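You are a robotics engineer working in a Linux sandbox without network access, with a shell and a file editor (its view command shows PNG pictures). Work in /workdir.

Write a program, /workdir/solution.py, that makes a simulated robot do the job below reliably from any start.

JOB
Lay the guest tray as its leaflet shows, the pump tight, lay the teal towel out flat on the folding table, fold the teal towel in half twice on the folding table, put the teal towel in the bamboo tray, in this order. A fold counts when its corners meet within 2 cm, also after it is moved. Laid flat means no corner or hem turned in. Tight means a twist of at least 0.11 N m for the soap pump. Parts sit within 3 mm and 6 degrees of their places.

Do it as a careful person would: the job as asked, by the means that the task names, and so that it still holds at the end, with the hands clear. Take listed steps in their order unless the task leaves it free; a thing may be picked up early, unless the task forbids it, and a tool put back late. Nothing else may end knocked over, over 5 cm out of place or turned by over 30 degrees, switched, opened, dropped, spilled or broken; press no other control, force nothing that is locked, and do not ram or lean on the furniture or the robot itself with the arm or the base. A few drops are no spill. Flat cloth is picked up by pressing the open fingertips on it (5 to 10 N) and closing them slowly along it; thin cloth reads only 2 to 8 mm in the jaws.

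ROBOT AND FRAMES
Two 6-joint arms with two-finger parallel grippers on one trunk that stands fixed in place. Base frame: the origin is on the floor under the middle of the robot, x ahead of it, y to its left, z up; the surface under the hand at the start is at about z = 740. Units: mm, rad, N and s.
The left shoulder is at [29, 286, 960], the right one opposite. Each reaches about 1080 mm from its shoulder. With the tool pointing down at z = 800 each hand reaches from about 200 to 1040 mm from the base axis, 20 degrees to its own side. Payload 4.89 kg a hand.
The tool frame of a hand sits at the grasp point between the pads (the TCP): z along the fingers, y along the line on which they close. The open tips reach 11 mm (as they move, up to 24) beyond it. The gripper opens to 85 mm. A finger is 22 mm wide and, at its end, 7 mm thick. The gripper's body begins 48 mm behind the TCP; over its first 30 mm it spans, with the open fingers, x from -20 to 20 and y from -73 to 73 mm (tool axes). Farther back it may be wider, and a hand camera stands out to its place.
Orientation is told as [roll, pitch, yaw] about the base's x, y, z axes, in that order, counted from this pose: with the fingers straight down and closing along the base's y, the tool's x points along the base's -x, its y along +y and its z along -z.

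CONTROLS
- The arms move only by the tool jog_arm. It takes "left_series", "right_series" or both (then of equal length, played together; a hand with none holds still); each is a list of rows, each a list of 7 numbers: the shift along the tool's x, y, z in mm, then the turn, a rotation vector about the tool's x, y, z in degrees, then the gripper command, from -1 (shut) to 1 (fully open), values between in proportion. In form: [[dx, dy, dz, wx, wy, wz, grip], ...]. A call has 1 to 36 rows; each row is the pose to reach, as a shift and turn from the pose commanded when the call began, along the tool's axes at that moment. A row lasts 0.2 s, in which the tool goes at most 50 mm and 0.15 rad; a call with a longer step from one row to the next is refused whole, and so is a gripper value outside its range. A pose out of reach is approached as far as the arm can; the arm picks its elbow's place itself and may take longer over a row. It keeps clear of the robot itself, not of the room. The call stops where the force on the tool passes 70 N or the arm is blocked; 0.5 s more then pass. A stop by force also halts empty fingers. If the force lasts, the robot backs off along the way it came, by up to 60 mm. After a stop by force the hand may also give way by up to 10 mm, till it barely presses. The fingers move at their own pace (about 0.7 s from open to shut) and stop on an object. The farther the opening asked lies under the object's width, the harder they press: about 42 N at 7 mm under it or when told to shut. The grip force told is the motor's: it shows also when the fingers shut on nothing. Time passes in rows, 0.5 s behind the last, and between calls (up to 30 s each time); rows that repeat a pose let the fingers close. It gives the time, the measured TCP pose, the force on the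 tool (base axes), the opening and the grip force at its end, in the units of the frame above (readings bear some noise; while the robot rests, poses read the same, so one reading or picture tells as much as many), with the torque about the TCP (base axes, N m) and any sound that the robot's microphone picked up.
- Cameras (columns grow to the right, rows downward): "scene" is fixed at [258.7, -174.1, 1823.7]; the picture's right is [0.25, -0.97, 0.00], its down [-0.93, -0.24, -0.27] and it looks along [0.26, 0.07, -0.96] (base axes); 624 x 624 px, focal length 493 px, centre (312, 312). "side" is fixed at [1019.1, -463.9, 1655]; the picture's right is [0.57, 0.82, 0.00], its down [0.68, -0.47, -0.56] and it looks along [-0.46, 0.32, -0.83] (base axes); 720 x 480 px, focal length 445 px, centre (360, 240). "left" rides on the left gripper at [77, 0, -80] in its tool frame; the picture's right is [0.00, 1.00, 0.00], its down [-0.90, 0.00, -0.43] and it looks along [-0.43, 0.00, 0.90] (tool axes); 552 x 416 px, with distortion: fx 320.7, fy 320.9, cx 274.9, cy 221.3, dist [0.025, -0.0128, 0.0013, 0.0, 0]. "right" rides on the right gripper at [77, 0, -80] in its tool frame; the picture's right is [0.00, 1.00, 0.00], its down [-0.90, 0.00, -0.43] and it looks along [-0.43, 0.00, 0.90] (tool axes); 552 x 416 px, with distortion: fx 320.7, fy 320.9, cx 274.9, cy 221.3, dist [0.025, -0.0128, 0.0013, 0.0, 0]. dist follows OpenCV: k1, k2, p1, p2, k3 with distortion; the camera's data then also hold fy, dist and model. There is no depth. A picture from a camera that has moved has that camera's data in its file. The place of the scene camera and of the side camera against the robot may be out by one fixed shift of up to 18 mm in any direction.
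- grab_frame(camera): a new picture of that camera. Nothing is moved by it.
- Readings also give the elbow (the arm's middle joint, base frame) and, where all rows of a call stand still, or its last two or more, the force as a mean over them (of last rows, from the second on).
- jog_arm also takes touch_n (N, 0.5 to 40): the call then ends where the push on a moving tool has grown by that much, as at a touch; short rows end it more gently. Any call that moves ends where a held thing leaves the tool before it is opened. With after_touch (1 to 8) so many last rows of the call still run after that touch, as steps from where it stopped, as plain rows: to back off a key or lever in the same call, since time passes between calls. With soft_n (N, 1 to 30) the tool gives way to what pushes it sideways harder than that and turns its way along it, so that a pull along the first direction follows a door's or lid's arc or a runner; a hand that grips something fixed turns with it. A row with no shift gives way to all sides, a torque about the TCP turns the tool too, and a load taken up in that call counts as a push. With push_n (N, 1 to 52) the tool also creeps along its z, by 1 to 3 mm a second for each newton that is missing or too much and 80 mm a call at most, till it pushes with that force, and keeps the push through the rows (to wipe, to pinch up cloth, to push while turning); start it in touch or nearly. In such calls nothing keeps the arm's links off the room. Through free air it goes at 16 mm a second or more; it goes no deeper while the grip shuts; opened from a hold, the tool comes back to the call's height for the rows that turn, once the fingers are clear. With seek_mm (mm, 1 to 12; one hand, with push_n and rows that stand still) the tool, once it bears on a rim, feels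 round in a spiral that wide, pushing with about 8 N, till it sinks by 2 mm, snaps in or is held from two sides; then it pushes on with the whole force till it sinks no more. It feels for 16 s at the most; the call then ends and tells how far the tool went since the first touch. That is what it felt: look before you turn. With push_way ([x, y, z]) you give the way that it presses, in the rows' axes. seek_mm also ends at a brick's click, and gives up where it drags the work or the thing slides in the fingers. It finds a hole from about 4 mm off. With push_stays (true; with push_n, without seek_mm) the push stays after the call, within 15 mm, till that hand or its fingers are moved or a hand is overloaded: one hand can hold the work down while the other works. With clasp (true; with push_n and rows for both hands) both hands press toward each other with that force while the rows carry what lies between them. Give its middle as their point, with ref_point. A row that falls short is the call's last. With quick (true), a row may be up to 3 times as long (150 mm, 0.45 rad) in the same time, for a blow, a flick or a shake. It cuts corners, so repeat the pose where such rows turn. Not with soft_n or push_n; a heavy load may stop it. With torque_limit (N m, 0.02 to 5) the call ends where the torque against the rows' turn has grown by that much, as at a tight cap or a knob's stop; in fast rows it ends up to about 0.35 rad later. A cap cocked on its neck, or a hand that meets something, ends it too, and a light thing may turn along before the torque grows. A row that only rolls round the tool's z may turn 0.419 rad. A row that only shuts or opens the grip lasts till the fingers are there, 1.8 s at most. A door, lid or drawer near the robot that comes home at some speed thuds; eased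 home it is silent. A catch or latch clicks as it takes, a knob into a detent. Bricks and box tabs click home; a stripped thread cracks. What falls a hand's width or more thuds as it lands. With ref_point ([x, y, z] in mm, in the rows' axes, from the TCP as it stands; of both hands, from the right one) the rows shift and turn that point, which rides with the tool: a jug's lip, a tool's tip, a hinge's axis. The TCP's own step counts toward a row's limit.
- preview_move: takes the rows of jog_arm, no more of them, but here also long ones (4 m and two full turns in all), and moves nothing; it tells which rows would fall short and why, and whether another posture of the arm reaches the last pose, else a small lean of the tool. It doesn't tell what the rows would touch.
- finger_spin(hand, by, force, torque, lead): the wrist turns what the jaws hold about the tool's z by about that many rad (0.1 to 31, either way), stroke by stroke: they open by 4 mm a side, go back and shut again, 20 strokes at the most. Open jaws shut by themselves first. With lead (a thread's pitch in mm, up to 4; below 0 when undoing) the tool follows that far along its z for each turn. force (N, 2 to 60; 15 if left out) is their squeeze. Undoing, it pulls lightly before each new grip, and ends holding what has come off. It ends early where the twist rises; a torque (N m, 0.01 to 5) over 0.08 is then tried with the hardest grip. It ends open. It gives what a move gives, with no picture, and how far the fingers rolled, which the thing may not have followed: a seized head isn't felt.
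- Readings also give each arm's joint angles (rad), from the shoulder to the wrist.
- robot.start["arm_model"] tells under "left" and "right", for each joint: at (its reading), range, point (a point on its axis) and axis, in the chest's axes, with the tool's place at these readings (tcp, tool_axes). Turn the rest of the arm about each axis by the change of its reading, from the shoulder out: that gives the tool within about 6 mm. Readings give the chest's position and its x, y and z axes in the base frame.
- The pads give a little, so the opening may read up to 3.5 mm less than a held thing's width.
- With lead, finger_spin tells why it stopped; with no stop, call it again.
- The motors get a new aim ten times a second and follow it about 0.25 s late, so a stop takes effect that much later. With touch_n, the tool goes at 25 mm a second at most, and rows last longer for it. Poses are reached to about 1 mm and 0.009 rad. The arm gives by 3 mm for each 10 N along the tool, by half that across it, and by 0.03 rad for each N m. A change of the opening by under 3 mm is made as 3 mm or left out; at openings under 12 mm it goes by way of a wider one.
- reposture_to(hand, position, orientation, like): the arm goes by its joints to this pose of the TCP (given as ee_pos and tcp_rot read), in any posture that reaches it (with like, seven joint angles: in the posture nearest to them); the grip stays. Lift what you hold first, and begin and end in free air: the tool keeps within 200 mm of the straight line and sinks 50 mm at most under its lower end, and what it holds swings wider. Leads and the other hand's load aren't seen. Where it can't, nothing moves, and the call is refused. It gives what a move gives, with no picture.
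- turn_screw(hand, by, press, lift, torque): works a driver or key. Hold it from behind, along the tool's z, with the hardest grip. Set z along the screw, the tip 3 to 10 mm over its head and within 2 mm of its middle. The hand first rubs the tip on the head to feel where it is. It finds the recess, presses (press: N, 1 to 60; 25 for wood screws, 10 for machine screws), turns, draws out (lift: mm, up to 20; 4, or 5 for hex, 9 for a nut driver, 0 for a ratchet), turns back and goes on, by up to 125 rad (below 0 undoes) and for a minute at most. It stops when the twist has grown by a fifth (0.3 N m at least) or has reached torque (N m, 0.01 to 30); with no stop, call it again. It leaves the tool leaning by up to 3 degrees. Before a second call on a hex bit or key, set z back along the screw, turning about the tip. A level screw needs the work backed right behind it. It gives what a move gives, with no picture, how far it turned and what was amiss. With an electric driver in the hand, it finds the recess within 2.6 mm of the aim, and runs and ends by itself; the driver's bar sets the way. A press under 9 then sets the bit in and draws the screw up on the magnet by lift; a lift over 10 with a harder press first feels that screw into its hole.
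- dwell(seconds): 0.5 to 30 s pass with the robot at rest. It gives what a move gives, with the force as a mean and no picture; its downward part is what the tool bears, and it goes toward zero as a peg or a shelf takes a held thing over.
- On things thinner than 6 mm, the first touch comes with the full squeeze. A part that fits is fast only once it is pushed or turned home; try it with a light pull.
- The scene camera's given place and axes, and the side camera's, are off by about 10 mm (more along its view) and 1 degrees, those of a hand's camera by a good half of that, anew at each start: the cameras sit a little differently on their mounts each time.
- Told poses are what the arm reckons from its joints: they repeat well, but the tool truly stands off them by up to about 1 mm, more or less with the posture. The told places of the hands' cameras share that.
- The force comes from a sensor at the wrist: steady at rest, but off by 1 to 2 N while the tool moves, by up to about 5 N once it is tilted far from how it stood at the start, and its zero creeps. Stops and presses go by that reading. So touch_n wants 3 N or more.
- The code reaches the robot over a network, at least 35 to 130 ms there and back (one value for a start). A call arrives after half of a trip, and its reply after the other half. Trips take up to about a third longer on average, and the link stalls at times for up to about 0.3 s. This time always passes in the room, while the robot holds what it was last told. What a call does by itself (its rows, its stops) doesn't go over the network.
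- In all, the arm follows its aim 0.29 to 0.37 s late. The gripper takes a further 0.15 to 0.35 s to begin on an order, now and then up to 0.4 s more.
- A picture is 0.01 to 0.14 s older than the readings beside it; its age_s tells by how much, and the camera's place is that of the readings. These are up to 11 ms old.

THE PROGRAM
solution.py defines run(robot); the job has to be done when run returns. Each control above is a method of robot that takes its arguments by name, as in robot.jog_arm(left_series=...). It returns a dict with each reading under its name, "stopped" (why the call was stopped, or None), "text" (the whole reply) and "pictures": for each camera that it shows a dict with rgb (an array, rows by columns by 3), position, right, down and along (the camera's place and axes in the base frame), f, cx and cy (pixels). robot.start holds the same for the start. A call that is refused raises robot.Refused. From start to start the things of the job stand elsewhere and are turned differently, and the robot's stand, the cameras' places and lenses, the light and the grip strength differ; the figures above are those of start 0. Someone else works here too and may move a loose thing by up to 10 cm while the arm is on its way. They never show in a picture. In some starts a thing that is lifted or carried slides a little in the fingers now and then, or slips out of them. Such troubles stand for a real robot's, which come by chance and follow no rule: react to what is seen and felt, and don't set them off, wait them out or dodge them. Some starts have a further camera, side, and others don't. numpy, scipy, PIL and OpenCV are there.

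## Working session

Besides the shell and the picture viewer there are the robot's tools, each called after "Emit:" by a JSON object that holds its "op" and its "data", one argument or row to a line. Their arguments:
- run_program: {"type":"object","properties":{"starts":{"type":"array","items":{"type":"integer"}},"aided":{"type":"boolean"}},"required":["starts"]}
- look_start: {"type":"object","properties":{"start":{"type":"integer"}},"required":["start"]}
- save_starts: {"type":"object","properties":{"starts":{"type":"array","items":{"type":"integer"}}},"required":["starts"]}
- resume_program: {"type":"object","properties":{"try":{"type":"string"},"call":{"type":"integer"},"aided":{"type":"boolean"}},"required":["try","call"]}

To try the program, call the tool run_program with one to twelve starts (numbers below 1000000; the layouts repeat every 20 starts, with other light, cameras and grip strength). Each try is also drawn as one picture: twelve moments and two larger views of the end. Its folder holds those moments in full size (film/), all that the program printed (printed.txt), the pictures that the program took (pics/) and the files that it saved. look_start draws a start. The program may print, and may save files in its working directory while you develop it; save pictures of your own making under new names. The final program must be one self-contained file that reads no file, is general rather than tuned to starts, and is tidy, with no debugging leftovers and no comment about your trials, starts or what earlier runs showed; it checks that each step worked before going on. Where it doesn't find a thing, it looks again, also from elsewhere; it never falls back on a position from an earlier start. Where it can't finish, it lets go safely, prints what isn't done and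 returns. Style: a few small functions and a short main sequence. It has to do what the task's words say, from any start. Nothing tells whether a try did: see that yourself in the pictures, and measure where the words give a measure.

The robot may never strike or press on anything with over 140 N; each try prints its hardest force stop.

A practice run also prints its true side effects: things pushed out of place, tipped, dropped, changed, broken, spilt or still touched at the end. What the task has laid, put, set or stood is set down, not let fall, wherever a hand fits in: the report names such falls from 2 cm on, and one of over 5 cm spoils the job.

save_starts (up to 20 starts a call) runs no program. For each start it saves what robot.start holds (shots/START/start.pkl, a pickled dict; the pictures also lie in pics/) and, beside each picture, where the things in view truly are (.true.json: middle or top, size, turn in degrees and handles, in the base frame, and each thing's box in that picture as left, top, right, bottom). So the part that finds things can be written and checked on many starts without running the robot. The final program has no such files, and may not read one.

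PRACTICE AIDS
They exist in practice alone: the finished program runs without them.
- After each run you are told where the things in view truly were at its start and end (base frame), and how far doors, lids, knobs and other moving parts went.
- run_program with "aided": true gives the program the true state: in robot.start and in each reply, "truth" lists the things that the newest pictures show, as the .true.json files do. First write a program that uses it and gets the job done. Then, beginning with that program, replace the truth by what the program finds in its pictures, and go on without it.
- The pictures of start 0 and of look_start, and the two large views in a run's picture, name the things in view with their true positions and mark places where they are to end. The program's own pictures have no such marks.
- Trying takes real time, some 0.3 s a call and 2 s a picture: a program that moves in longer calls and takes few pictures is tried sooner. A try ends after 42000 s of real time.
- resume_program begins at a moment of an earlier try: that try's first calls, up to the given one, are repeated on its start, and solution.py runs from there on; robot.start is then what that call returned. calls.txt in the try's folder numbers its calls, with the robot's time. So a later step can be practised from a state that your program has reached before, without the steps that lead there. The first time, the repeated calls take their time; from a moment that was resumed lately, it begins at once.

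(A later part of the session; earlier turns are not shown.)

```bash
cd /workdir; ls -la . src dev runs | head -150; wc -l src/*.py
```

```text
.:
total 84
drwxr-xr-x  9 agent agent  4096 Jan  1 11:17 .
drwxr-xr-x 22 root  root   4096 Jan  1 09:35 ..
drwxr-xr-x  2 agent agent  4096 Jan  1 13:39 dev
drwxr-xr-x  2 agent agent  4096 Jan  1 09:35 pics
drwxr-xr-x 57 agent agent  4096 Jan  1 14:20 runs
drwxr-xr-x 22 agent agent  4096 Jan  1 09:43 shots
-rw-r--r--  1 agent agent 46460 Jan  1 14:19 solution.py
drwxr-xr-x  2 agent agent  4096 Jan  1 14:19 src
drwxr-xr-x  3 agent agent  4096 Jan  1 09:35 start0
drwxr-xr-x  2 agent agent  4096 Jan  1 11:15 view

dev:
total 116
drwxr-xr-x 2 agent agent 4096 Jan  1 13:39 .
drwxr-xr-x 9 agent agent 4096 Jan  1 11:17 ..
-rwxr-xr-x 1 agent agent  219 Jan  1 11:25 build.sh
-rw-r--r-- 1 agent agent 1485 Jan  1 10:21 colors.py
-rw-r--r-- 1 agent agent  402 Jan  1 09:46 crop.py
-rw-r--r-- 1 agent agent 1782 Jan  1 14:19 dbg.py
-rw-r--r-- 1 agent agent 1396 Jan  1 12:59 ds.py
-rw-r--r-- 1 agent agent  333 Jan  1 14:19 e1.py
-rw-r--r-- 1 agent agent 1275 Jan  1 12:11 e2.py
-rw-r--r-- 1 agent agent 4188 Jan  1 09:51 lib0.py
-rw-r--r-- 1 agent agent 4366 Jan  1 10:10 lib1.py
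-rwxr-xr-x 1 agent agent  203 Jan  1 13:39 logs.sh
-rw-r--r-- 1 agent agent  793 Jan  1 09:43 montage.py
-rw-r--r-- 1 agent agent  737 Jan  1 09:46 pumps.py
-rw-r--r-- 1 agent agent 1261 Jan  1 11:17 t_cal.py
-rw-r--r-- 1 agent agent  933 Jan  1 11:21 t_det.py
-rw-r--r-- 1 agent agent  646 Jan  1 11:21 t_det2.py
-rw-r--r-- 1 agent agent  456 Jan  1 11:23 t_det3.py
-rw-r--r-- 1 agent agent  602 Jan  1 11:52 t_map.py
-rw-r--r-- 1 agent agent  634 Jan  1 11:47 t_pd.py
-rw-r--r-- 1 agent agent 1154 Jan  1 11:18 t_pocket.py
-rw-r--r-- 1 agent agent  678 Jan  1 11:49 t_pump.py
-rw-r--r-- 1 agent agent  866 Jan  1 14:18 t_pump2.py
-rw-r--r-- 1 agent agent  800 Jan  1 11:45 t_pv.py
-rw-r--r-- 1 agent agent 1247 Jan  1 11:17 t_shape.py
-rw-r--r-- 1 agent agent  533 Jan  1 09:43 truth_table.py

runs:
total 228
drwxr-xr-x 57 agent agent 4096 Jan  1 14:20 .
drwxr-xr-x  9 agent agent 4096 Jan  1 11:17 ..
drwxr-xr-x  4 agent agent 4096 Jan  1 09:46 002_start0
drwxr-xr-x  4 agent agent 4096 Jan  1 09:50 003_start0
drwxr-xr-x  4 agent agent 4096 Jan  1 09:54 004_start0
drwxr-xr-x  4 agent agent 4096 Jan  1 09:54 004_start2
drwxr-xr-x  4 agent agent 4096 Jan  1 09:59 005_start0
drwxr-xr-x  4 agent agent 4096 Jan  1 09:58 005_start17
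drwxr-xr-x  4 agent agent 4096 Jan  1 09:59 005_start19
drwxr-xr-x  4 agent agent 4096 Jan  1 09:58 005_start2
drwxr-xr-x  4 agent agent 4096 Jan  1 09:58 005_start3
drwxr-xr-x  4 agent agent 4096 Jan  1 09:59 005_start6
drwxr-xr-x  4 agent agent 4096 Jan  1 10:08 006_start0
drwxr-xr-x  4 agent agent 4096 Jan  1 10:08 006_start15
drwxr-xr-x  4 agent agent 4096 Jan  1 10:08 006_start3
drwxr-xr-x  4 agent agent 4096 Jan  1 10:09 006_start8
drwxr-xr-x  4 agent agent 4096 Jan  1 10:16 007_start0
drwxr-xr-x  4 agent agent 4096 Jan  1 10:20 008_start101
drwxr-xr-x  4 agent agent 4096 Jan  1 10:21 008_start103
drwxr-xr-x  4 agent agent 4096 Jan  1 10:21 008_start104
drwxr-xr-x  4 agent agent 4096 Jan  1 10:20 008_start105
drwxr-xr-x  4 agent agent 4096 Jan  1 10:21 008_start106
drwxr-xr-x  4 agent agent 4096 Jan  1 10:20 008_start109
drwxr-xr-x  4 agent agent 4096 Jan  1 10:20 008_start110
drwxr-xr-x  4 agent agent 4096 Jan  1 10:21 008_start112
drwxr-xr-x  4 agent agent 4096 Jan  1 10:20 008_start113
drwxr-xr-x  4 agent agent 4096 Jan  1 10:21 008_start114
drwxr-xr-x  4 agent agent 4096 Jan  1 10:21 008_start116
drwxr-xr-x  4 agent agent 4096 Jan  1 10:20 008_start117
drwxr-xr-x  4 agent agent 4096 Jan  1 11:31 009_start0
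drwxr-xr-x  4 agent agent 4096 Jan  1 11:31 009_start11
drwxr-xr-x  4 agent agent 4096 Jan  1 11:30 009_start6
drwxr-xr-x  4 agent agent 4096 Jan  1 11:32 009_start8
drwxr-xr-x  4 agent agent 4096 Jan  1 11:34 010_start0
drwxr-xr-x  4 agent agent 4096 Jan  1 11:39 011_start0
drwxr-xr-x  4 agent agent 4096 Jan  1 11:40 011_start11
drwxr-xr-x  4 agent agent 4096 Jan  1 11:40 011_start6
drwxr-xr-x  4 agent agent 4096 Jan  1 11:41 011_start8
drwxr-xr-x  4 agent agent 4096 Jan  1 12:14 012_start0
drwxr-xr-x  4 agent agent 4096 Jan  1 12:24 013_start0
drwxr-xr-x  4 agent agent 4096 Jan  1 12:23 013_start1
drwxr-xr-x  4 agent agent 4096 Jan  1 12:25 013_start2
drwxr-xr-x  4 agent agent 4096 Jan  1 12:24 013_start3
drwxr-xr-x  4 agent agent 4096 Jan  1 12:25 013_start5
drwxr-xr-x  4 agent agent 4096 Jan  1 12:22 013_start9
drwxr-xr-x  4 agent agent 4096 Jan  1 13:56 014_start0
drwxr-xr-x  4 agent agent 4096 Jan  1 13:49 014_start1
drwxr-xr-x  4 agent agent 4096 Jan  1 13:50 014_start3
drwxr-xr-x  4 agent agent 4096 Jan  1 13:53 014_start4
drwxr-xr-x  4 agent agent 4096 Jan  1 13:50 014_start5
drwxr-xr-x  4 agent agent 4096 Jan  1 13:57 014_start9
drwxr-xr-x  4 agent agent 4096 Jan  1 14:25 015_start0
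drwxr-xr-x  4 agent agent 4096 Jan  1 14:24 015_start1
drwxr-xr-x  4 agent agent 4096 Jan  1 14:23 015_start3
drwxr-xr-x  4 agent agent 4096 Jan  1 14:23 015_start5
drwxr-xr-x  4 agent agent 4096 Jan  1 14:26 015_start7
drwxr-xr-x  4 agent agent 4096 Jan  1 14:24 015_start9

src:
total 68
drwxr-xr-x 2 agent agent 4096 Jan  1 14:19 .
drwxr-xr-x 9 agent agent 4096 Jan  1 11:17 ..
-rw-r--r-- 1 agent agent 1395 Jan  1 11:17 a_base.py
-rw-r--r-- 1 agent agent 2282 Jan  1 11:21 b_view.py
-rw-r--r-- 1 agent agent 6683 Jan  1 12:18 c_fit.py
-rw-r--r-- 1 agent agent 7236 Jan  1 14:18 c_pump.py
-rw-r--r-- 1 agent agent 1750 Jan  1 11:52 c_table.py
-rw-r--r-- 1 agent agent 7072 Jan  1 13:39 d_rig.py
-rw-r--r-- 1 agent agent 4818 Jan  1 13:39 e_survey.py
-rw-r--r-- 1 agent agent 5101 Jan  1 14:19 f_parts.py
-rw-r--r-- 1 agent agent 8008 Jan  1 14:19 g_pump.py
   57 src/a_base.py
   48 src/b_view.py
  117 src/c_fit.py
  139 src/c_pump.py
   42 src/c_table.py
  162 src/d_rig.py
  104 src/e_survey.py
  116 src/f_parts.py
  190 src/g_pump.py
  975 total
```

```bash
cd /workdir; cat src/a_base.py src/b_view.py src/d_rig.py
```

```text
"""Lays the guest tray, flattens and folds the teal towel, and puts it in the bamboo tray."""
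from collections import namedtuple
from itertools import combinations, product

import cv2
import numpy as np
from numpy.linalg import norm
from scipy import ndimage
from scipy.optimize import least_squares
from scipy.spatial.transform import Rotation

HANDS = ("left", "right")
TABLE = 740.0
UP = np.array([0.0, 0.0, 1.0])


class Trouble(Exception):
    """A step did not work."""


# ---------------------------------------------------------------- geometry

def unit(v):
    return np.asarray(v, float) / max(norm(v), 1e-9)


def at(xy, z):
    return np.array([xy[0], xy[1], z], float)


def heading(angle):
    return np.array([np.cos(angle), np.sin(angle)])


def bearing(v):
    return np.arctan2(v[1], v[0])


def across(v):
    return np.array([-v[1], v[0]])


def wrap(angle, period=2 * np.pi, near=0.0):
    return (angle - near + period / 2) % period - period / 2 + near


def turn(vector):
    return Rotation.from_rotvec(vector).as_matrix()


def tool_axes(yaw=0.0, pitch=0.0, roll=0.0):
    return Rotation.from_euler("xyz", [roll, pitch, yaw]).as_matrix() @ np.diag([-1.0, 1.0, -1.0])


def placed(points, pose):
    """Points of a thing's own frame in the base frame; pose is x, y, z of its foot and its yaw."""
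    return np.asarray(points, float) @ turn(UP * pose[3]).T + pose[:3]


# ---------------------------------------------------------------- pictures

class View:
    """An undistorted hand-camera picture; mount is the camera's measured offset (mm, rad)."""

    def __init__(self, picture, mount, loaded=False):
        self.focal = np.array([picture["f"], picture.get("fy", picture["f"])])
        self.centre = np.array([picture["cx"], picture["cy"]])
        lens = np.r_[np.c_[np.diag(self.focal), self.centre], [UP]]
        height, width = picture["rgb"].shape[:2]
        maps = cv2.initUndistortRectifyMap(lens, np.array(picture.get("dist", np.zeros(5)), float), None,
                                           lens, (width, height), cv2.CV_32FC1)
        self.rgb = cv2.remap(picture["rgb"].astype(np.float32), *maps, cv2.INTER_LINEAR,
                             borderMode=cv2.BORDER_REPLICATE)
        self.told = np.array(picture["position"]), np.c_[picture["right"], picture["down"], picture["along"]]
        self.mount = mount
        column, row = maps
        fingers = (row > 215) if loaded else (row > 262) & (abs(column - width / 2) > 100)
        self.clear = ~fingers & (np.minimum(column, row) > 2) & (column < width - 3) & (row < height - 3)

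    def frame(self):
        origin, axes = self.told
        return origin + axes @ self.mount[:3], axes @ turn(self.mount[3:])

    def project(self, points):
        origin, axes = self.frame()
        seen = (points - origin) @ axes
        return seen[..., :2] / np.maximum(seen[..., 2:], 1) * self.focal + self.centre

    def scale(self, points):
        """Pixels per mm at these points."""
        origin, axes = self.frame()
        return self.focal[0] / np.maximum((points - origin) @ axes[:, 2], 1)

    def level(self, colour):
        return colour(*self.rgb.transpose(2, 0, 1))

    def on_level(self, pixels, z):
        origin, axes = self.frame()
        flat = (np.asarray(pixels, float) - self.centre) / self.focal
        rays = flat @ axes[:, :2].T + axes[:, 2]
        return origin + rays * (z - origin[2]) / np.minimum(rays[..., 2:], -0.05)

    def sample(self, image, pixels):
        """Values of an image at a 2-D array of pixels; zero outside it."""
        return cv2.remap(image.astype(np.float32), pixels.astype(np.float32), None, cv2.INTER_LINEAR)


# ---------------------------------------------------------------- the arms

CAMERA = np.array([77.0, 0.0, -80.0])
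SIDE = {"left": 1, "right": -1}
OTHER = {"left": "right", "right": "left"}
SHOULDER = {hand: np.array([60.0, 420.0 * SIDE[hand]]) for hand in HANDS}
PARK = {hand: np.array([450.0, 600.0 * SIDE[hand], 1150.0]) for hand in HANDS}
CLEAR = TABLE + 190


def spare_reach(hand, point):
    """How much farther out than point the hand reaches with the tool pointing down."""
    return 925 - (point[..., 2] - TABLE) ** 2 / 1400 - norm(point[..., :2] - SHOULDER[hand], axis=-1)


def nearer_hand(point):
    return "left" if point[1] > 0 else "right"


def swing(hand, point):
    """The tool's yaw at point when the wrist is in the middle of its range."""
    way = point[:2] - SHOULDER[hand]
    return bearing(way) + SIDE[hand] * np.arcsin(min(140 / norm(way), 1))


def tip_reach(opening):
    """How far the fingertips stand beyond the TCP at this opening."""
    return 24 - 13 * (opening / 85) ** 2.2


def split_axes(axes, near):
    """Tool axes as a lean (rotation vector about x and y) and a yaw close to near."""
    normal = np.cross(-UP, axes[:, 2])
    lean = unit(normal) * np.arctan2(norm(normal), -axes[2, 2])
    return np.r_[lean[:2], wrap(bearing(-turn(-lean) @ axes[:, 0]), near=near)]


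def view_pose(target, distance, yaw=0.0, lean=0.0):
    """The tool pose from which the camera sees target above the fingers."""
    axes = tool_axes(yaw, lean)
    return target - axes @ (distance * unit([-0.2, 0, 0.98]) + CAMERA), axes


class Rig:
    """The robot, its latest readings and what it has found out about its cameras and the table."""

    def __init__(self, robot):
        self.robot, self.state = robot, robot.start
        self.opening = {hand: 85.0 for hand in HANDS}
        self.mount = {hand: np.zeros(6) for hand in HANDS}
        self.places, self.bare = {}, None

    def jog(self, **arguments):
        """Tells whether the move ended at a touch that was asked for; any other stop is trouble."""
        self.state = self.robot.jog_arm(**arguments)
        stopped = self.state["stopped"]
        if stopped and ("left the tool" in stopped or not {"touch_n", "torque_limit", "seek_mm"} & set(arguments)):
            raise Trouble(stopped)
        return bool(stopped)

    def steps(self, hand, steps, **options):
        """Plays shifts and turns given in the tool's own axes."""
        return self.jog(**{hand + "_series": [[*step, self.opening[hand] / 42.5 - 1] for step in steps]}, **options)

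    def position(self, hand):
        return np.array(self.state[hand + "_ee_pos"], float)

    def axes(self, hand):
        return tool_axes(*self.state[hand + "_tcp_rot"][::-1])

    def yaw(self, hand):
        """The tool's yaw as the joints give it, not wrapped round."""
        joints = self.state[hand + "_joint angles"]
        return SIDE[hand] * (joints[6] - joints[0])

    def width(self, hand):
        return self.state[hand + "_gripper_width"]

    def force(self, hand):
        return np.array(self.state[hand + "_wrist_force"], float)

    def look(self, hand):
        picture = self.robot.grab_frame(camera=hand)["pictures"][hand]
        return View(picture, self.mount[hand], loaded=self.width(hand) < 80)

    def plan(self, stages, pace):
        """Poses in small steps through stages, each a dict of hand: (position, axes); None keeps a value."""
        hands = list(stages[0])
        now = np.array([np.r_[self.position(hand), split_axes(self.axes(hand), self.yaw(hand))] for hand in hands])
        steps = []
        for stage in stages:
            goal = now.copy()
            for row, hand in zip(goal, hands):
                position, axes = stage[hand]
                row[:3] = row[:3] if position is None else position
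                row[3:] = row[3:] if axes is None else split_axes(axes, swing(hand, row))
                row[5] = np.clip(row[5], swing(hand, row) - 3, swing(hand, row) + 3)
            way = goal - now
            count = max(norm(way[:, :3], axis=1).max() / pace, norm(way[:, 3:], axis=1).max() / 0.11, 1)
            steps += list(np.linspace(now, goal, int(np.ceil(count)) + 1)[1:])
            now = goal
        return {hand: [(s[k, :3], turn(at(s[k, 3:], 0)) @ tool_axes(s[k, 5])) for s in steps]
                for k, hand in enumerate(hands)}

    def rows(self, hand, poses):
        position, axes = self.position(hand), self.axes(hand)
        return [[*(p - position) @ axes, *Rotation.from_matrix(axes.T @ a).as_rotvec(degrees=True),
                 self.opening[hand] / 42.5 - 1] for p, a in poses]

    def follow(self, *stages, pace=45, **options):
        """Moves through the stages; tells whether a touch ended the move."""
        plan = self.plan(stages, pace)
        return any(self.jog(**{hand + "_series": self.rows(hand, plan[hand][first:first + 36]) for hand in plan}, **options)
                   for first in range(0, len(next(iter(plan.values()))), 36))

    def move(self, hand, position=None, axes=None, **options):
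        return self.follow({hand: (position, axes)}, **options)

    def shift(self, hand, way, **options):
        return self.move(hand, self.position(hand) + way, **options)

    def settle(self, hand, position, axes, depth=0.0):
        """Works off the error of the point at this depth along the tool."""
        for _ in range(5):
            now, frame = self.position(hand), self.axes(hand)
            miss = position - now + depth * (axes - frame)[:, 2]
            twist = Rotation.from_matrix(frame.T @ axes).as_rotvec()[2]
            if norm(miss) > 15:
                raise Trouble("the arm does not get there")
            if norm(miss[:2]) < 0.35 and abs(miss[2]) < 1 and abs(twist) < 0.006:
                break
            self.move(hand, now + 0.6 * miss, frame @ turn(UP * 0.6 * twist))

    def grip(self, hand, opening, **options):
        self.opening[hand] = opening
        self.steps(hand, np.zeros((1, 6)), **options)
        return self.width(hand)

    def fly(self, hand, position, axes):
        """Goes up, across and down to a pose."""
        now = self.position(hand)
        high = max(min(now[2], position[2]), CLEAR)
        self.follow({hand: (at(now, max(now[2], high)), None)},
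                    {hand: (at(position, max(position[2], high)), axes)}, {hand: (position, axes)})

    def park(self, hand):
        if norm(self.position(hand) - PARK[hand]) > 20:
            self.fly(hand, PARK[hand], tool_axes())

    def travel(self, hand, position, axes):
        self.park(OTHER[hand])
        self.fly(hand, position, axes)

    def glance(self, hand, target, distance, yaw=0.0, lean=0.0):
        """Takes the hand's camera to where it sees target, and returns its picture."""
        position, axes = view_pose(target, distance, yaw, lean)
        position[:2] += unit(SHOULDER[hand] - position[:2]) * max(0, 10 + 250 * lean - spare_reach(hand, position))
        self.opening[hand] = 85
        self.travel(hand, position, axes)
        return self.look(hand)
```

```bash
cd /workdir; cat src/c_fit.py src/c_pump.py src/c_table.py src/e_survey.py
```

```text
# ---------------------------------------------------------------- rigid things

Shape = namedtuple("Shape", "name size radius mouth colour")
TRAY = Shape("bamboo tray", (324, 226, 20), 0, 0, lambda r, g, b: r + 0.3 * g - 1.3 * b)
BOTTLE = Shape("bottle", (44, 44, 73), 3, 15, lambda r, g, b: np.minimum(g - r, 2 * (g - b)))
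DISH = Shape("dish", (54, 80, 27), 1, 0, lambda r, g, b: 0.6 * np.minimum(r, np.minimum(g, b)) - np.maximum(r - g - 25, 0))
SOAP = Shape("soap", (38, 64, 22), 5, 0, lambda r, g, b: 1.3 * r - 1.9 * g + 0.6 * b)
MOUTH_RADIUS = 7.0
Edges = namedtuple("Edges", "points normals targets weights share")


def corners_of(size, inset=0.0):
    half = np.array(size) / 2
    return np.array(list(product((-1, 1), repeat=3))) * (half - inset) + UP * half[2]


def trace(view, level, points, pose, normals, reach, swell=0.0, weight=1.0):
    """Finds the steepest fall of level along each outline point's normal."""
    world = placed(points, pose)
    start = view.project(world)
    steps = np.arange(-reach - 3, reach + 3.1, 0.5)
    lines = start[:, None] + (swell * view.scale(world)[:, None] + steps)[..., None] * normals[:, None]
    values = view.sample(level, lines)
    fall = -ndimage.gaussian_filter1d(values, 2.0, axis=1, order=1)
    rows, best = np.arange(len(fall)), fall[:, 6:-6].argmax(1) + 6
    before, peak, after = (fall[rows, best + k] for k in (-1, 0, 1))
    offset = steps[best] + 0.25 * (after - before) / np.maximum(2 * peak - before - after, 1e-6)
    visible = view.sample(view.clear, lines).min(1) > 0.99
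    good = visible & (values[rows, best - 6] - values[rows, best + 6] > 10) & (peak >= np.maximum(before, after))
    return Edges(points, normals, (start * normals).sum(1) + offset, good * weight, visible)


def find_edges(view, shape, pose, reach):
    """The picture's edges near the shape's outline and, for the bottle, near its mouth."""
    own = corners_of(shape.size, shape.radius)
    pixels = view.project(placed(own, pose))
    hull = cv2.convexHull(pixels.astype(np.float32), returnPoints=False).ravel()
    points, normals = [], []
    for a, b in zip(hull, np.roll(hull, -1)):
        share = np.linspace(0.08, 0.92, int(np.clip(norm(pixels[b] - pixels[a]) / 3, 1, 30)))[:, None]
        points.append(own[a] + share * (own[b] - own[a]))
        normals.append(np.ones_like(share) * unit(-across(pixels[b] - pixels[a])))
    outline = trace(view, view.level(shape.colour), np.concatenate(points), pose, np.concatenate(normals),
                    reach, shape.radius, 0.25 if shape.mouth else 1.0)
    if not shape.mouth:
        return outline
    ring = np.array([at(MOUTH_RADIUS * heading(a), shape.size[2] + shape.mouth) for a in np.arange(24) * np.pi / 12])
    pixels = view.project(placed(ring, pose))
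    normals = np.array([unit(across(d)) for d in np.roll(pixels, 1, 0) - np.roll(pixels, -1, 0)])
    normals *= np.sign((normals * (pixels - pixels.mean(0))).sum())
    mouth = trace(view, -0.3 * view.rgb[..., 1], ring, pose, normals, min(reach, 5))
    return Edges(*map(np.concatenate, zip(outline, mouth)))


def edge_errors(view, edges, pose):
    return (view.project(placed(edges.points, pose)) * edges.normals).sum(1) - edges.targets


def fit_pose(views, shape, pose, give=0.0):
    """Refines a pose, its height only as far as give lets it; also tells what share of the outline is confirmed."""
    pose, free = np.array(pose, float), np.array([1, 1, give, 0.02])
    slack = 0 if views[0].mount.any() else 0.03 * shape.size[0] * views[0].scale(pose[:3]) + 0.5

    def errors(step, edges):
        return np.concatenate([edge_errors(v, e, pose + step * free) * e.weights for v, e in edges] + [step * 0.02])

    for reach in np.array([8, 8, 5, 3, 2]) + slack:
        edges = [(view, find_edges(view, shape, pose, reach)) for view in views]
        pose += least_squares(errors, np.zeros(4), args=(edges,), loss="cauchy", f_scale=reach / 5, max_nfev=10).x * free
    agree = np.concatenate([(e.weights > 0) & (abs(edge_errors(v, e, pose)) < 1.4 + slack) for v, e in edges])
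    return pose, agree.sum() / max(sum(e.share.sum() for _, e in edges), (0.4 if shape is TRAY else 0.75) * len(agree))


def blobs(view, shape, foot):
    """Rough poses of the patches that have the shape's colour and size."""
    level = cv2.GaussianBlur(view.level(shape.colour), (0, 0), 1.2)
    size, found = np.array(shape.size[:2]), []
    for cut in np.linspace(np.percentile(level, 30), level[view.clear].max(), 10)[-2:0:-1]:
        patches = cv2.morphologyEx(np.uint8((level > cut) & view.clear), cv2.MORPH_OPEN, np.ones((5, 5)))
        for contour in cv2.findContours(patches, cv2.RETR_EXTERNAL, cv2.CHAIN_APPROX_SIMPLE)[0]:
            flat = view.on_level(contour[:, 0], foot + shape.size[2] * 0.6)[:, :2]
            middle, sides, angle = cv2.minAreaRect(flat.astype(np.float32))
            for quarter in (0, 1):
                extra = np.roll(sides, quarter) - size
                pose = np.r_[middle, foot, wrap(np.radians(angle + 90 * quarter), np.pi)]
                new = all(norm((pose - other) * [1, 1, 0, 30]) > 6 for other in found)
                if new and np.all((extra > -0.22 * size) & (extra < 0.1 * size + 0.7 * shape.size[2])):
                    found.append(pose)
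    return found


def detect(view, shape, foot, guess=None):
    """The shape's pose in one picture, or None."""
    fits = [] if guess is None else [fit_pose([view], shape, guess)]
    if not fits or fits[0][1] < 0.7:
        fits += [fit_pose([view], shape, pose) for pose in blobs(view, shape, foot)]
    pose, share = max(fits, key=lambda fit: fit[1], default=(None, 0))
    return pose if share > 0.55 else None


def calibrate(views, things):
    """Fits the views' shared camera mount together with the poses of things, a list of (shape, pose)."""
    mount, scale = views[0].mount, np.array([1, 1, 1, 0.002, 0.002, 0.002])
    poses = np.array([pose for _, pose in things])

    def errors(x, edges):
        mount[:], poses[:, [0, 1, 3]] = x[:6] * scale, x[6:].reshape(-1, 3) * [1, 1, 0.01]
        return np.concatenate([edge_errors(v, e, poses[k]) * e.weights for v, k, e in edges] + [x[:6] * 0.15])

    for reach in (14, 9, 5, 3, 2):
        edges = [(v, k, find_edges(v, shape, poses[k], reach)) for v in views for k, (shape, _) in enumerate(things)]
        start = np.r_[mount / scale, (poses[:, [0, 1, 3]] / [1, 1, 0.01]).ravel()]
        errors(least_squares(errors, start, args=(edges,), loss="cauchy", f_scale=reach / 5, max_nfev=12).x, edges)
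    agree = np.concatenate([((e.weights > 0) & (abs(edge_errors(v, e, poses[k])) < 1))[e.share] for v, k, e in edges])
    return poses, agree.mean()


# ---------------------------------------------------------------- the pump

Pump = namedtuple("Pump", "tip axis spout")
PUMP_RINGS = ((15.0, 70.0), (8.5, 94.0))


def whiteness(view):
    return np.log(cv2.GaussianBlur(view.rgb.min(2), (0, 0), 0.6) + 25)


def direction(azimuth, elevation):
    return np.stack([np.cos(azimuth) * np.cos(elevation), np.sin(azimuth) * np.cos(elevation), np.sin(elevation)], -1)


def slopes(view):
    grey = np.log(cv2.GaussianBlur(view.rgb.mean(2), (0, 0), 0.7) + 40)
    return np.dstack([cv2.Sobel(grey, cv2.CV_32F, *order, scale=1 / 8) for order in ((1, 0), (0, 1))])


def edge_strength(view, slope, points, normals):
    """How clearly the picture has an edge, of either sign, across each normal."""
    pixels = view.project(points)
    normal = view.project(points + normals) - pixels
    along = abs((view.sample(slope, pixels) * normal).sum(-1)) / norm(normal, axis=-1)
    return np.minimum(along / 0.08, 1) * view.sample(view.clear, pixels)


def lying_score(view, white, slope, guesses):
    """How well each guess (tip x, y, z, azimuth and elevation toward the head) shows a white tube on a chrome collar."""
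    tip, axis = guesses[:, None, :3], direction(guesses[:, 3], guesses[:, 4])[:, None]
    side = np.cross(axis, tip - view.frame()[0])
    side /= norm(side, axis=2, keepdims=True)

    def spots(lengths, offsets):
        pairs = np.array(list(product(lengths, offsets)))
        return tip + axis * pairs[:, :1] + side * pairs[:, 1:]

    lengths = np.r_[-2, 2, 7:48:5]
    tube = view.sample(white, view.project(spots(lengths, (-10, -4, -1.2, 1.2, 4, 10)))).reshape(len(tip), -1, 6)
    core = tube[..., 2:4].mean(2)
    ridge = np.tanh(np.minimum(tube[..., 2] - tube[..., 1], tube[..., 3] - tube[..., 4]) / 0.3)
    ridge[:, 0] = np.tanh((core[:, 1] - core[:, 0]) / 0.25)
    ridge = (ridge * view.sample(view.clear, view.project(spots(lengths, [0])))).mean(1)
    alone = np.clip((core - tube[..., [0, 5]].max(2))[:, 3:].mean(1) / 0.25, 0, 1)
    stripes = edge_strength(view, slope, spots((57, 65), range(-12, 13, 4)), side).mean(1)
    head = edge_strength(view, slope, spots((86, 91), (-8, -4, 0, 4, 8)), side).mean(1)
    collar = view.sample(white, view.project(spots((56, 61, 66), range(-12, 13, 3))))
    grey = np.clip((np.median(core, 1) - np.median(collar, 1)) / 0.4, 0, 1)
    return ridge * np.prod([0.3 + 0.7 * np.minimum(sign, 1) for sign in (alone, stripes / 0.4, head / 0.4, grey)], 0)


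def climb(score, start, spread, rounds=14):
    """Maximises a score of many guesses at once by sampling round the best ones."""
    random, centre, spread = np.random.default_rng(0), np.array(start, float), np.array(spread, float)
    for _ in range(rounds):
        guesses = centre + spread * random.standard_normal((600, len(centre)))
        best = guesses[np.argsort(score(guesses))[-25:]]
        centre, spread = best.mean(0), 0.7 * best.std(0) + 0.3 * spread
    return centre, score(centre[None])[0]


def table_grid(middle, half, step):
    span = np.arange(-half, half + 1, step)
    return np.stack(np.meshgrid(span + middle[0], span + middle[1], indexing="ij"), -1).astype(float)


def peaks(score, window, count):
    rows, columns = np.nonzero(score == ndimage.maximum_filter(score, window))
    return [(rows[k], columns[k]) for k in np.argsort(-score[rows, columns])[:count]]


def tube_ends(view, middle, limit):
    """The pixels of both ends of whatever looks most like the white tube round middle."""
    grid = table_grid(middle, 240, 1.5)
    pixels = view.project(np.insert(grid, 2, TABLE + 25, axis=2))
    white, clear = view.sample(whiteness(view), pixels), view.sample(view.clear, pixels) * (grid[..., 0] < limit)
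    angles, scores = np.arange(32) * np.pi / 16, []
    for angle in angles:
        def moved(image, ahead, aside):
            way = (ahead * heading(angle) + aside * across(heading(angle))) / 1.5
            return cv2.warpAffine(image, np.c_[np.eye(2), -way[::-1]], image.shape[::-1])
        ridge = np.clip(white - np.maximum(moved(white, 0, 6), moved(white, 0, -6)), -0.1, 0.35) * clear
        scores.append(sum(moved(ridge, ahead, 0) for ahead in range(3, 44, 5))
                      + 2 * np.clip(moved(white, 3, 0) - moved(white, -4, 0), -0.1, 0.35) * clear)
    scores = np.array(scores)
    ends = [[at(grid[i, j] + length * heading(angles[scores[:, i, j].argmax()]), TABLE + 25) for length in (0, 50)]
            for i, j in peaks(scores.max(0), 21, 6)]
    return view.project(np.array(ends + [pair[::-1] for pair in ends]))


def tube_guesses(view, ends):
    """The ways in which a tube can lie so that the picture shows it between these two pixels."""
    guesses = []
    for low, high in product(range(3, 70, 4), range(12, 50, 6)):
        tip = view.on_level(ends[0], TABLE + low)
        axis = unit(view.on_level(ends[1], TABLE + high) - tip)
        guesses.append(np.r_[tip, bearing(axis), np.arcsin(axis[2])])
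    return np.array(guesses)


def lying_pump(views, middle, limit):
    """The pump if it lies near middle, no farther ahead than limit, with a score from 0 to 1."""
    maps = [(view, whiteness(view), slopes(view)) for view in views]

    def score(guesses):
        heights = guesses[:, 2:3] + np.sin(guesses[:, 4:]) * (0, 61, 88) - TABLE
        senseless = np.maximum((1, 13, 6) - heights, heights - (90, 50, 60)).clip(0).sum(1) + (guesses[:, 0] - limit).clip(0)
        return np.mean([lying_score(*each, guesses) for each in maps], 0) - senseless / 15

    groups = [tube_guesses(view, ends) for view in views for ends in tube_ends(view, middle, limit)]
    found = [climb(score, group[score(group).argmax()], (4, 4, 6, 0.08, 0.12), 2) for group in groups]
    found = [climb(score, guess, (3, 3, 5, 0.06, 0.12)) for guess, _ in sorted(found, key=lambda pair: -pair[1])[:4]]
    best, value = max(found, key=lambda pair: pair[1])
    return Pump(best[:3], direction(*best[3:]), None), value


def standing_pump(views, middle, foot, half):
    """The pump if it stands near middle with its tip at the height foot, with a score from 0 to 1."""
    maps = [slopes(view) for view in views]
    outward = direction(np.arange(16) * np.pi / 8, np.zeros(16))
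    rings = np.concatenate([outward * radius + UP * (foot + height) for radius, height in PUMP_RINGS])
    normals = np.tile(outward, (len(PUMP_RINGS), 1))

    def score(places):
        points = np.insert(places, 2, 0, axis=1)[:, None] + rings
        return np.mean([edge_strength(v, m, points, normals) - 0.5 * edge_strength(v, m, points, np.cross(normals, UP))
                        for v, m in zip(views, maps)], (0, 2))

    grid = table_grid(middle, half, 2.5)
    coarse = np.array([score(row) for row in grid])
    best, value = max((climb(score, grid[peak], (2, 2), 4) for peak in peaks(coarse, 9, 3)), key=lambda pair: pair[1])
    angles = np.arange(72) * np.pi / 36
    spokes = direction(angles, 0 * angles)[:, None]
    sides = np.cross(spokes, UP)
    spout = sum(edge_strength(v, m, at(best, foot + 89) + spokes * np.arange(12, 27, 2)[:, None] + sides * k, sides)
                for v, m in zip(views, maps) for k in (-2.2, 2.2))
    return Pump(at(best, foot), UP, angles[spout.mean(1).argmax()]), value


# ---------------------------------------------------------------- the table top

CELL = 4.0
CELLS = table_grid((650, 0), 720, CELL)


def tints(view):
    """Each pixel's log red/green, log blue/green and log brightness."""
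    red, green, blue = np.log(cv2.GaussianBlur(view.rgb, (0, 0), 1.0) + 4).transpose(2, 0, 1)
    return np.dstack([red - green, blue - green, green])


def table_tint(tint):
    """The commonest bluish grey among these tints."""
    span = np.arange(-0.35, 0.36, 0.01)
    counts = np.histogram2d(tint[:, 0], tint[:, 1], [span, span])[0] * (span[None, 1:] > span[1:, None])
    best = span[list(peaks(ndimage.gaussian_filter(counts, 2), 5, 1)[0])] + 0.005
    return np.median(tint[norm(tint[:, :2] - best, axis=1) < 0.05], 0)


def bare_cells(view):
    """The cells in which this picture shows the bare table."""
    pixels = view.project(np.insert(CELLS, 2, TABLE, axis=2))
    tint, seen = view.sample(tints(view), pixels), view.sample(view.clear, pixels) > 0.99
    tint -= table_tint(tint[seen])
    blue = ndimage.uniform_filter(tint[..., 1] - tint[..., 0], 3)
    green = ndimage.uniform_filter(tint[..., 1] + tint[..., 0], 3)
    return seen & (blue > -0.09) & (blue < 0.2) & (abs(green) < 0.16) & (tint[..., 2] < 0.35) & (tint[..., 2] > -0.7)


def bare_table(views):
    """The largest stretch of bare table in these pictures."""
    cells = ndimage.binary_opening(np.any([bare_cells(view) for view in views], 0), iterations=2)
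    labels, count = ndimage.label(cells)
    return labels == 1 + np.argmax(np.bincount(labels.ravel(), minlength=count + 2)[1:])


def room(cells):
    """Each cell's distance from the nearest cell that is not among cells."""
    return ndimage.distance_transform_edt(cells) * CELL


# ---------------------------------------------------------------- finding things

def attempt(rig, step, *arguments, tries=6):
    """Repeats a step until it has worked, freeing the hands after each trouble."""
    for left in range(tries, 0, -1):
        try:
            return step(rig, *arguments)
        except (Trouble, rig.robot.Refused) as trouble:
            note("trouble", step.__name__, trouble)
            free_hands(rig)
            if left == 1:
                raise


def lookouts(near):
    """Places to look at: near first, then the whole table."""
    spots = [np.array(spot, float) for spot in product((430, 680), (-520, -180, 160, 500))]
    return [at(spot, TABLE + 20) for spot in [near, *sorted(spots, key=lambda spot: norm(spot - near[:2]))]]


def search(rig, shape):
    """A rough pose of the shape, wherever it is on the table."""
    guess = rig.places.get(shape.name)
    for lean, spot in product((0.1, -0.3), lookouts(np.array([550.0, 0.0]) if guess is None else guess)):
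        pose = detect(rig.glance(nearer_hand(spot), spot, 430, 0, lean), shape, TABLE + 2 * (shape is not TRAY))
        if pose is not None:
            return pose
    raise Trouble(f"the {shape.name} is not to be seen")


def overview(rig):
    """Four pictures that cover the table; notes where it is bare."""
    views = []
    for pitch in (0.33, -0.1):
        rig.opening = {hand: 85.0 for hand in HANDS}
        rig.follow({hand: (at(rig.position(hand), max(rig.position(hand)[2], CLEAR)), None) for hand in HANDS},
                   {hand: (np.array([610, 265 * SIDE[hand], 1270]), tool_axes(0, pitch)) for hand in HANDS})
        views += [rig.look(hand) for hand in HANDS]
    rig.bare = bare_table(views)
    return views


def measure_camera(rig, hand, shapes, distance):
    """Finds how the hand's camera really sits, from pictures of things taken from several sides."""
    poses = np.array([rig.places[shape.name] for shape in shapes])
    target = at(poses.mean(0), TABLE + 20)
    rig.mount[hand][:] = 0
    views = [rig.glance(hand, target, distance * share, yaw, lean)
             for yaw, lean, share in ((-1.2, 0, 1), (0, -0.2, 0.95), (0, 0.2, 0.7), (1.2, 0, 1), (np.pi / 2, 0.1, 0.7))]
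    found = [(shape, detect(views[1], shape, pose[2], pose)) for shape, pose in zip(shapes, poses)]
    found = [(shape, pose) for shape, pose in found if pose is not None]
    poses, share = calibrate(views, found) if found else ([], 0)
    note("calibration", hand, share, rig.mount[hand] * [1, 1, 1, 1000, 1000, 1000], len(found))
    if share < 0.5:
        rig.mount[hand][:] = 0
        raise Trouble(f"the {hand} camera's pictures do not agree")
    rig.places.update({shape.name: pose for (shape, _), pose in zip(found, poses)})


def survey(rig):
    """Finds the trays' things and the bare table, and measures both hand cameras."""
    views = overview(rig)
    for shape in (TRAY, BOTTLE, DISH, SOAP):
        poses = (detect(view, shape, TABLE + 4 * (shape is not TRAY)) for view in views)
        pose = next((pose for pose in poses if pose is not None), None)
        rig.places[shape.name] = search(rig, shape) if pose is None else pose
    measure_camera(rig, "right", [TRAY], 430)
    measure_camera(rig, "left", [BOTTLE, DISH, SOAP], 330)
    rig.places["pump"] = rig.places[DISH.name]


def close_views(rig, hand, target):
    return [rig.glance(hand, target, 240, 0, lean) for lean in (0.15, -0.3)]


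def locate(rig, shape, choose_hand):
    """The shape's pose from two close pictures, and the hand that took them."""
    for _ in range(3):
        guess = rig.places[shape.name]
        hand = choose_hand(guess)
        views = close_views(rig, hand, guess[:3] + UP * shape.size[2])
        starts = [guess] + blobs(views[0], shape, TABLE + 6)
        pose, share = max((fit_pose(views, shape, start, 1) for start in starts), key=lambda fit: fit[1])
        note("locate", shape.name, hand, pose, share)
        rig.places[shape.name] = pose if share > 0.5 else search(rig, shape)
        if share > 0.5 and norm(pose[:2] - guess[:2]) < 50 and choose_hand(pose) == hand:
            return pose, hand
    raise Trouble(f"the {shape.name} is not seen well enough to be gripped")


def view_tray(rig):
    """Takes the bamboo tray's pose anew."""
    for _ in range(3):
        tray = rig.places[TRAY.name]
        views = [rig.glance("right", placed([ahead, 0, 20], tray), distance, tray[3] + yaw, lean)
                 for ahead, distance, yaw, lean in ((90, 280, 0, -0.25), (60, 300, np.pi / 2, 0))]
        pose, share = fit_pose(views, TRAY, tray)
        note("tray", pose, share)
        rig.places[TRAY.name] = pose if share > 0.6 else search(rig, TRAY)
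        if share > 0.6:
            return pose
    raise Trouble("the bamboo tray is not seen well enough")
```

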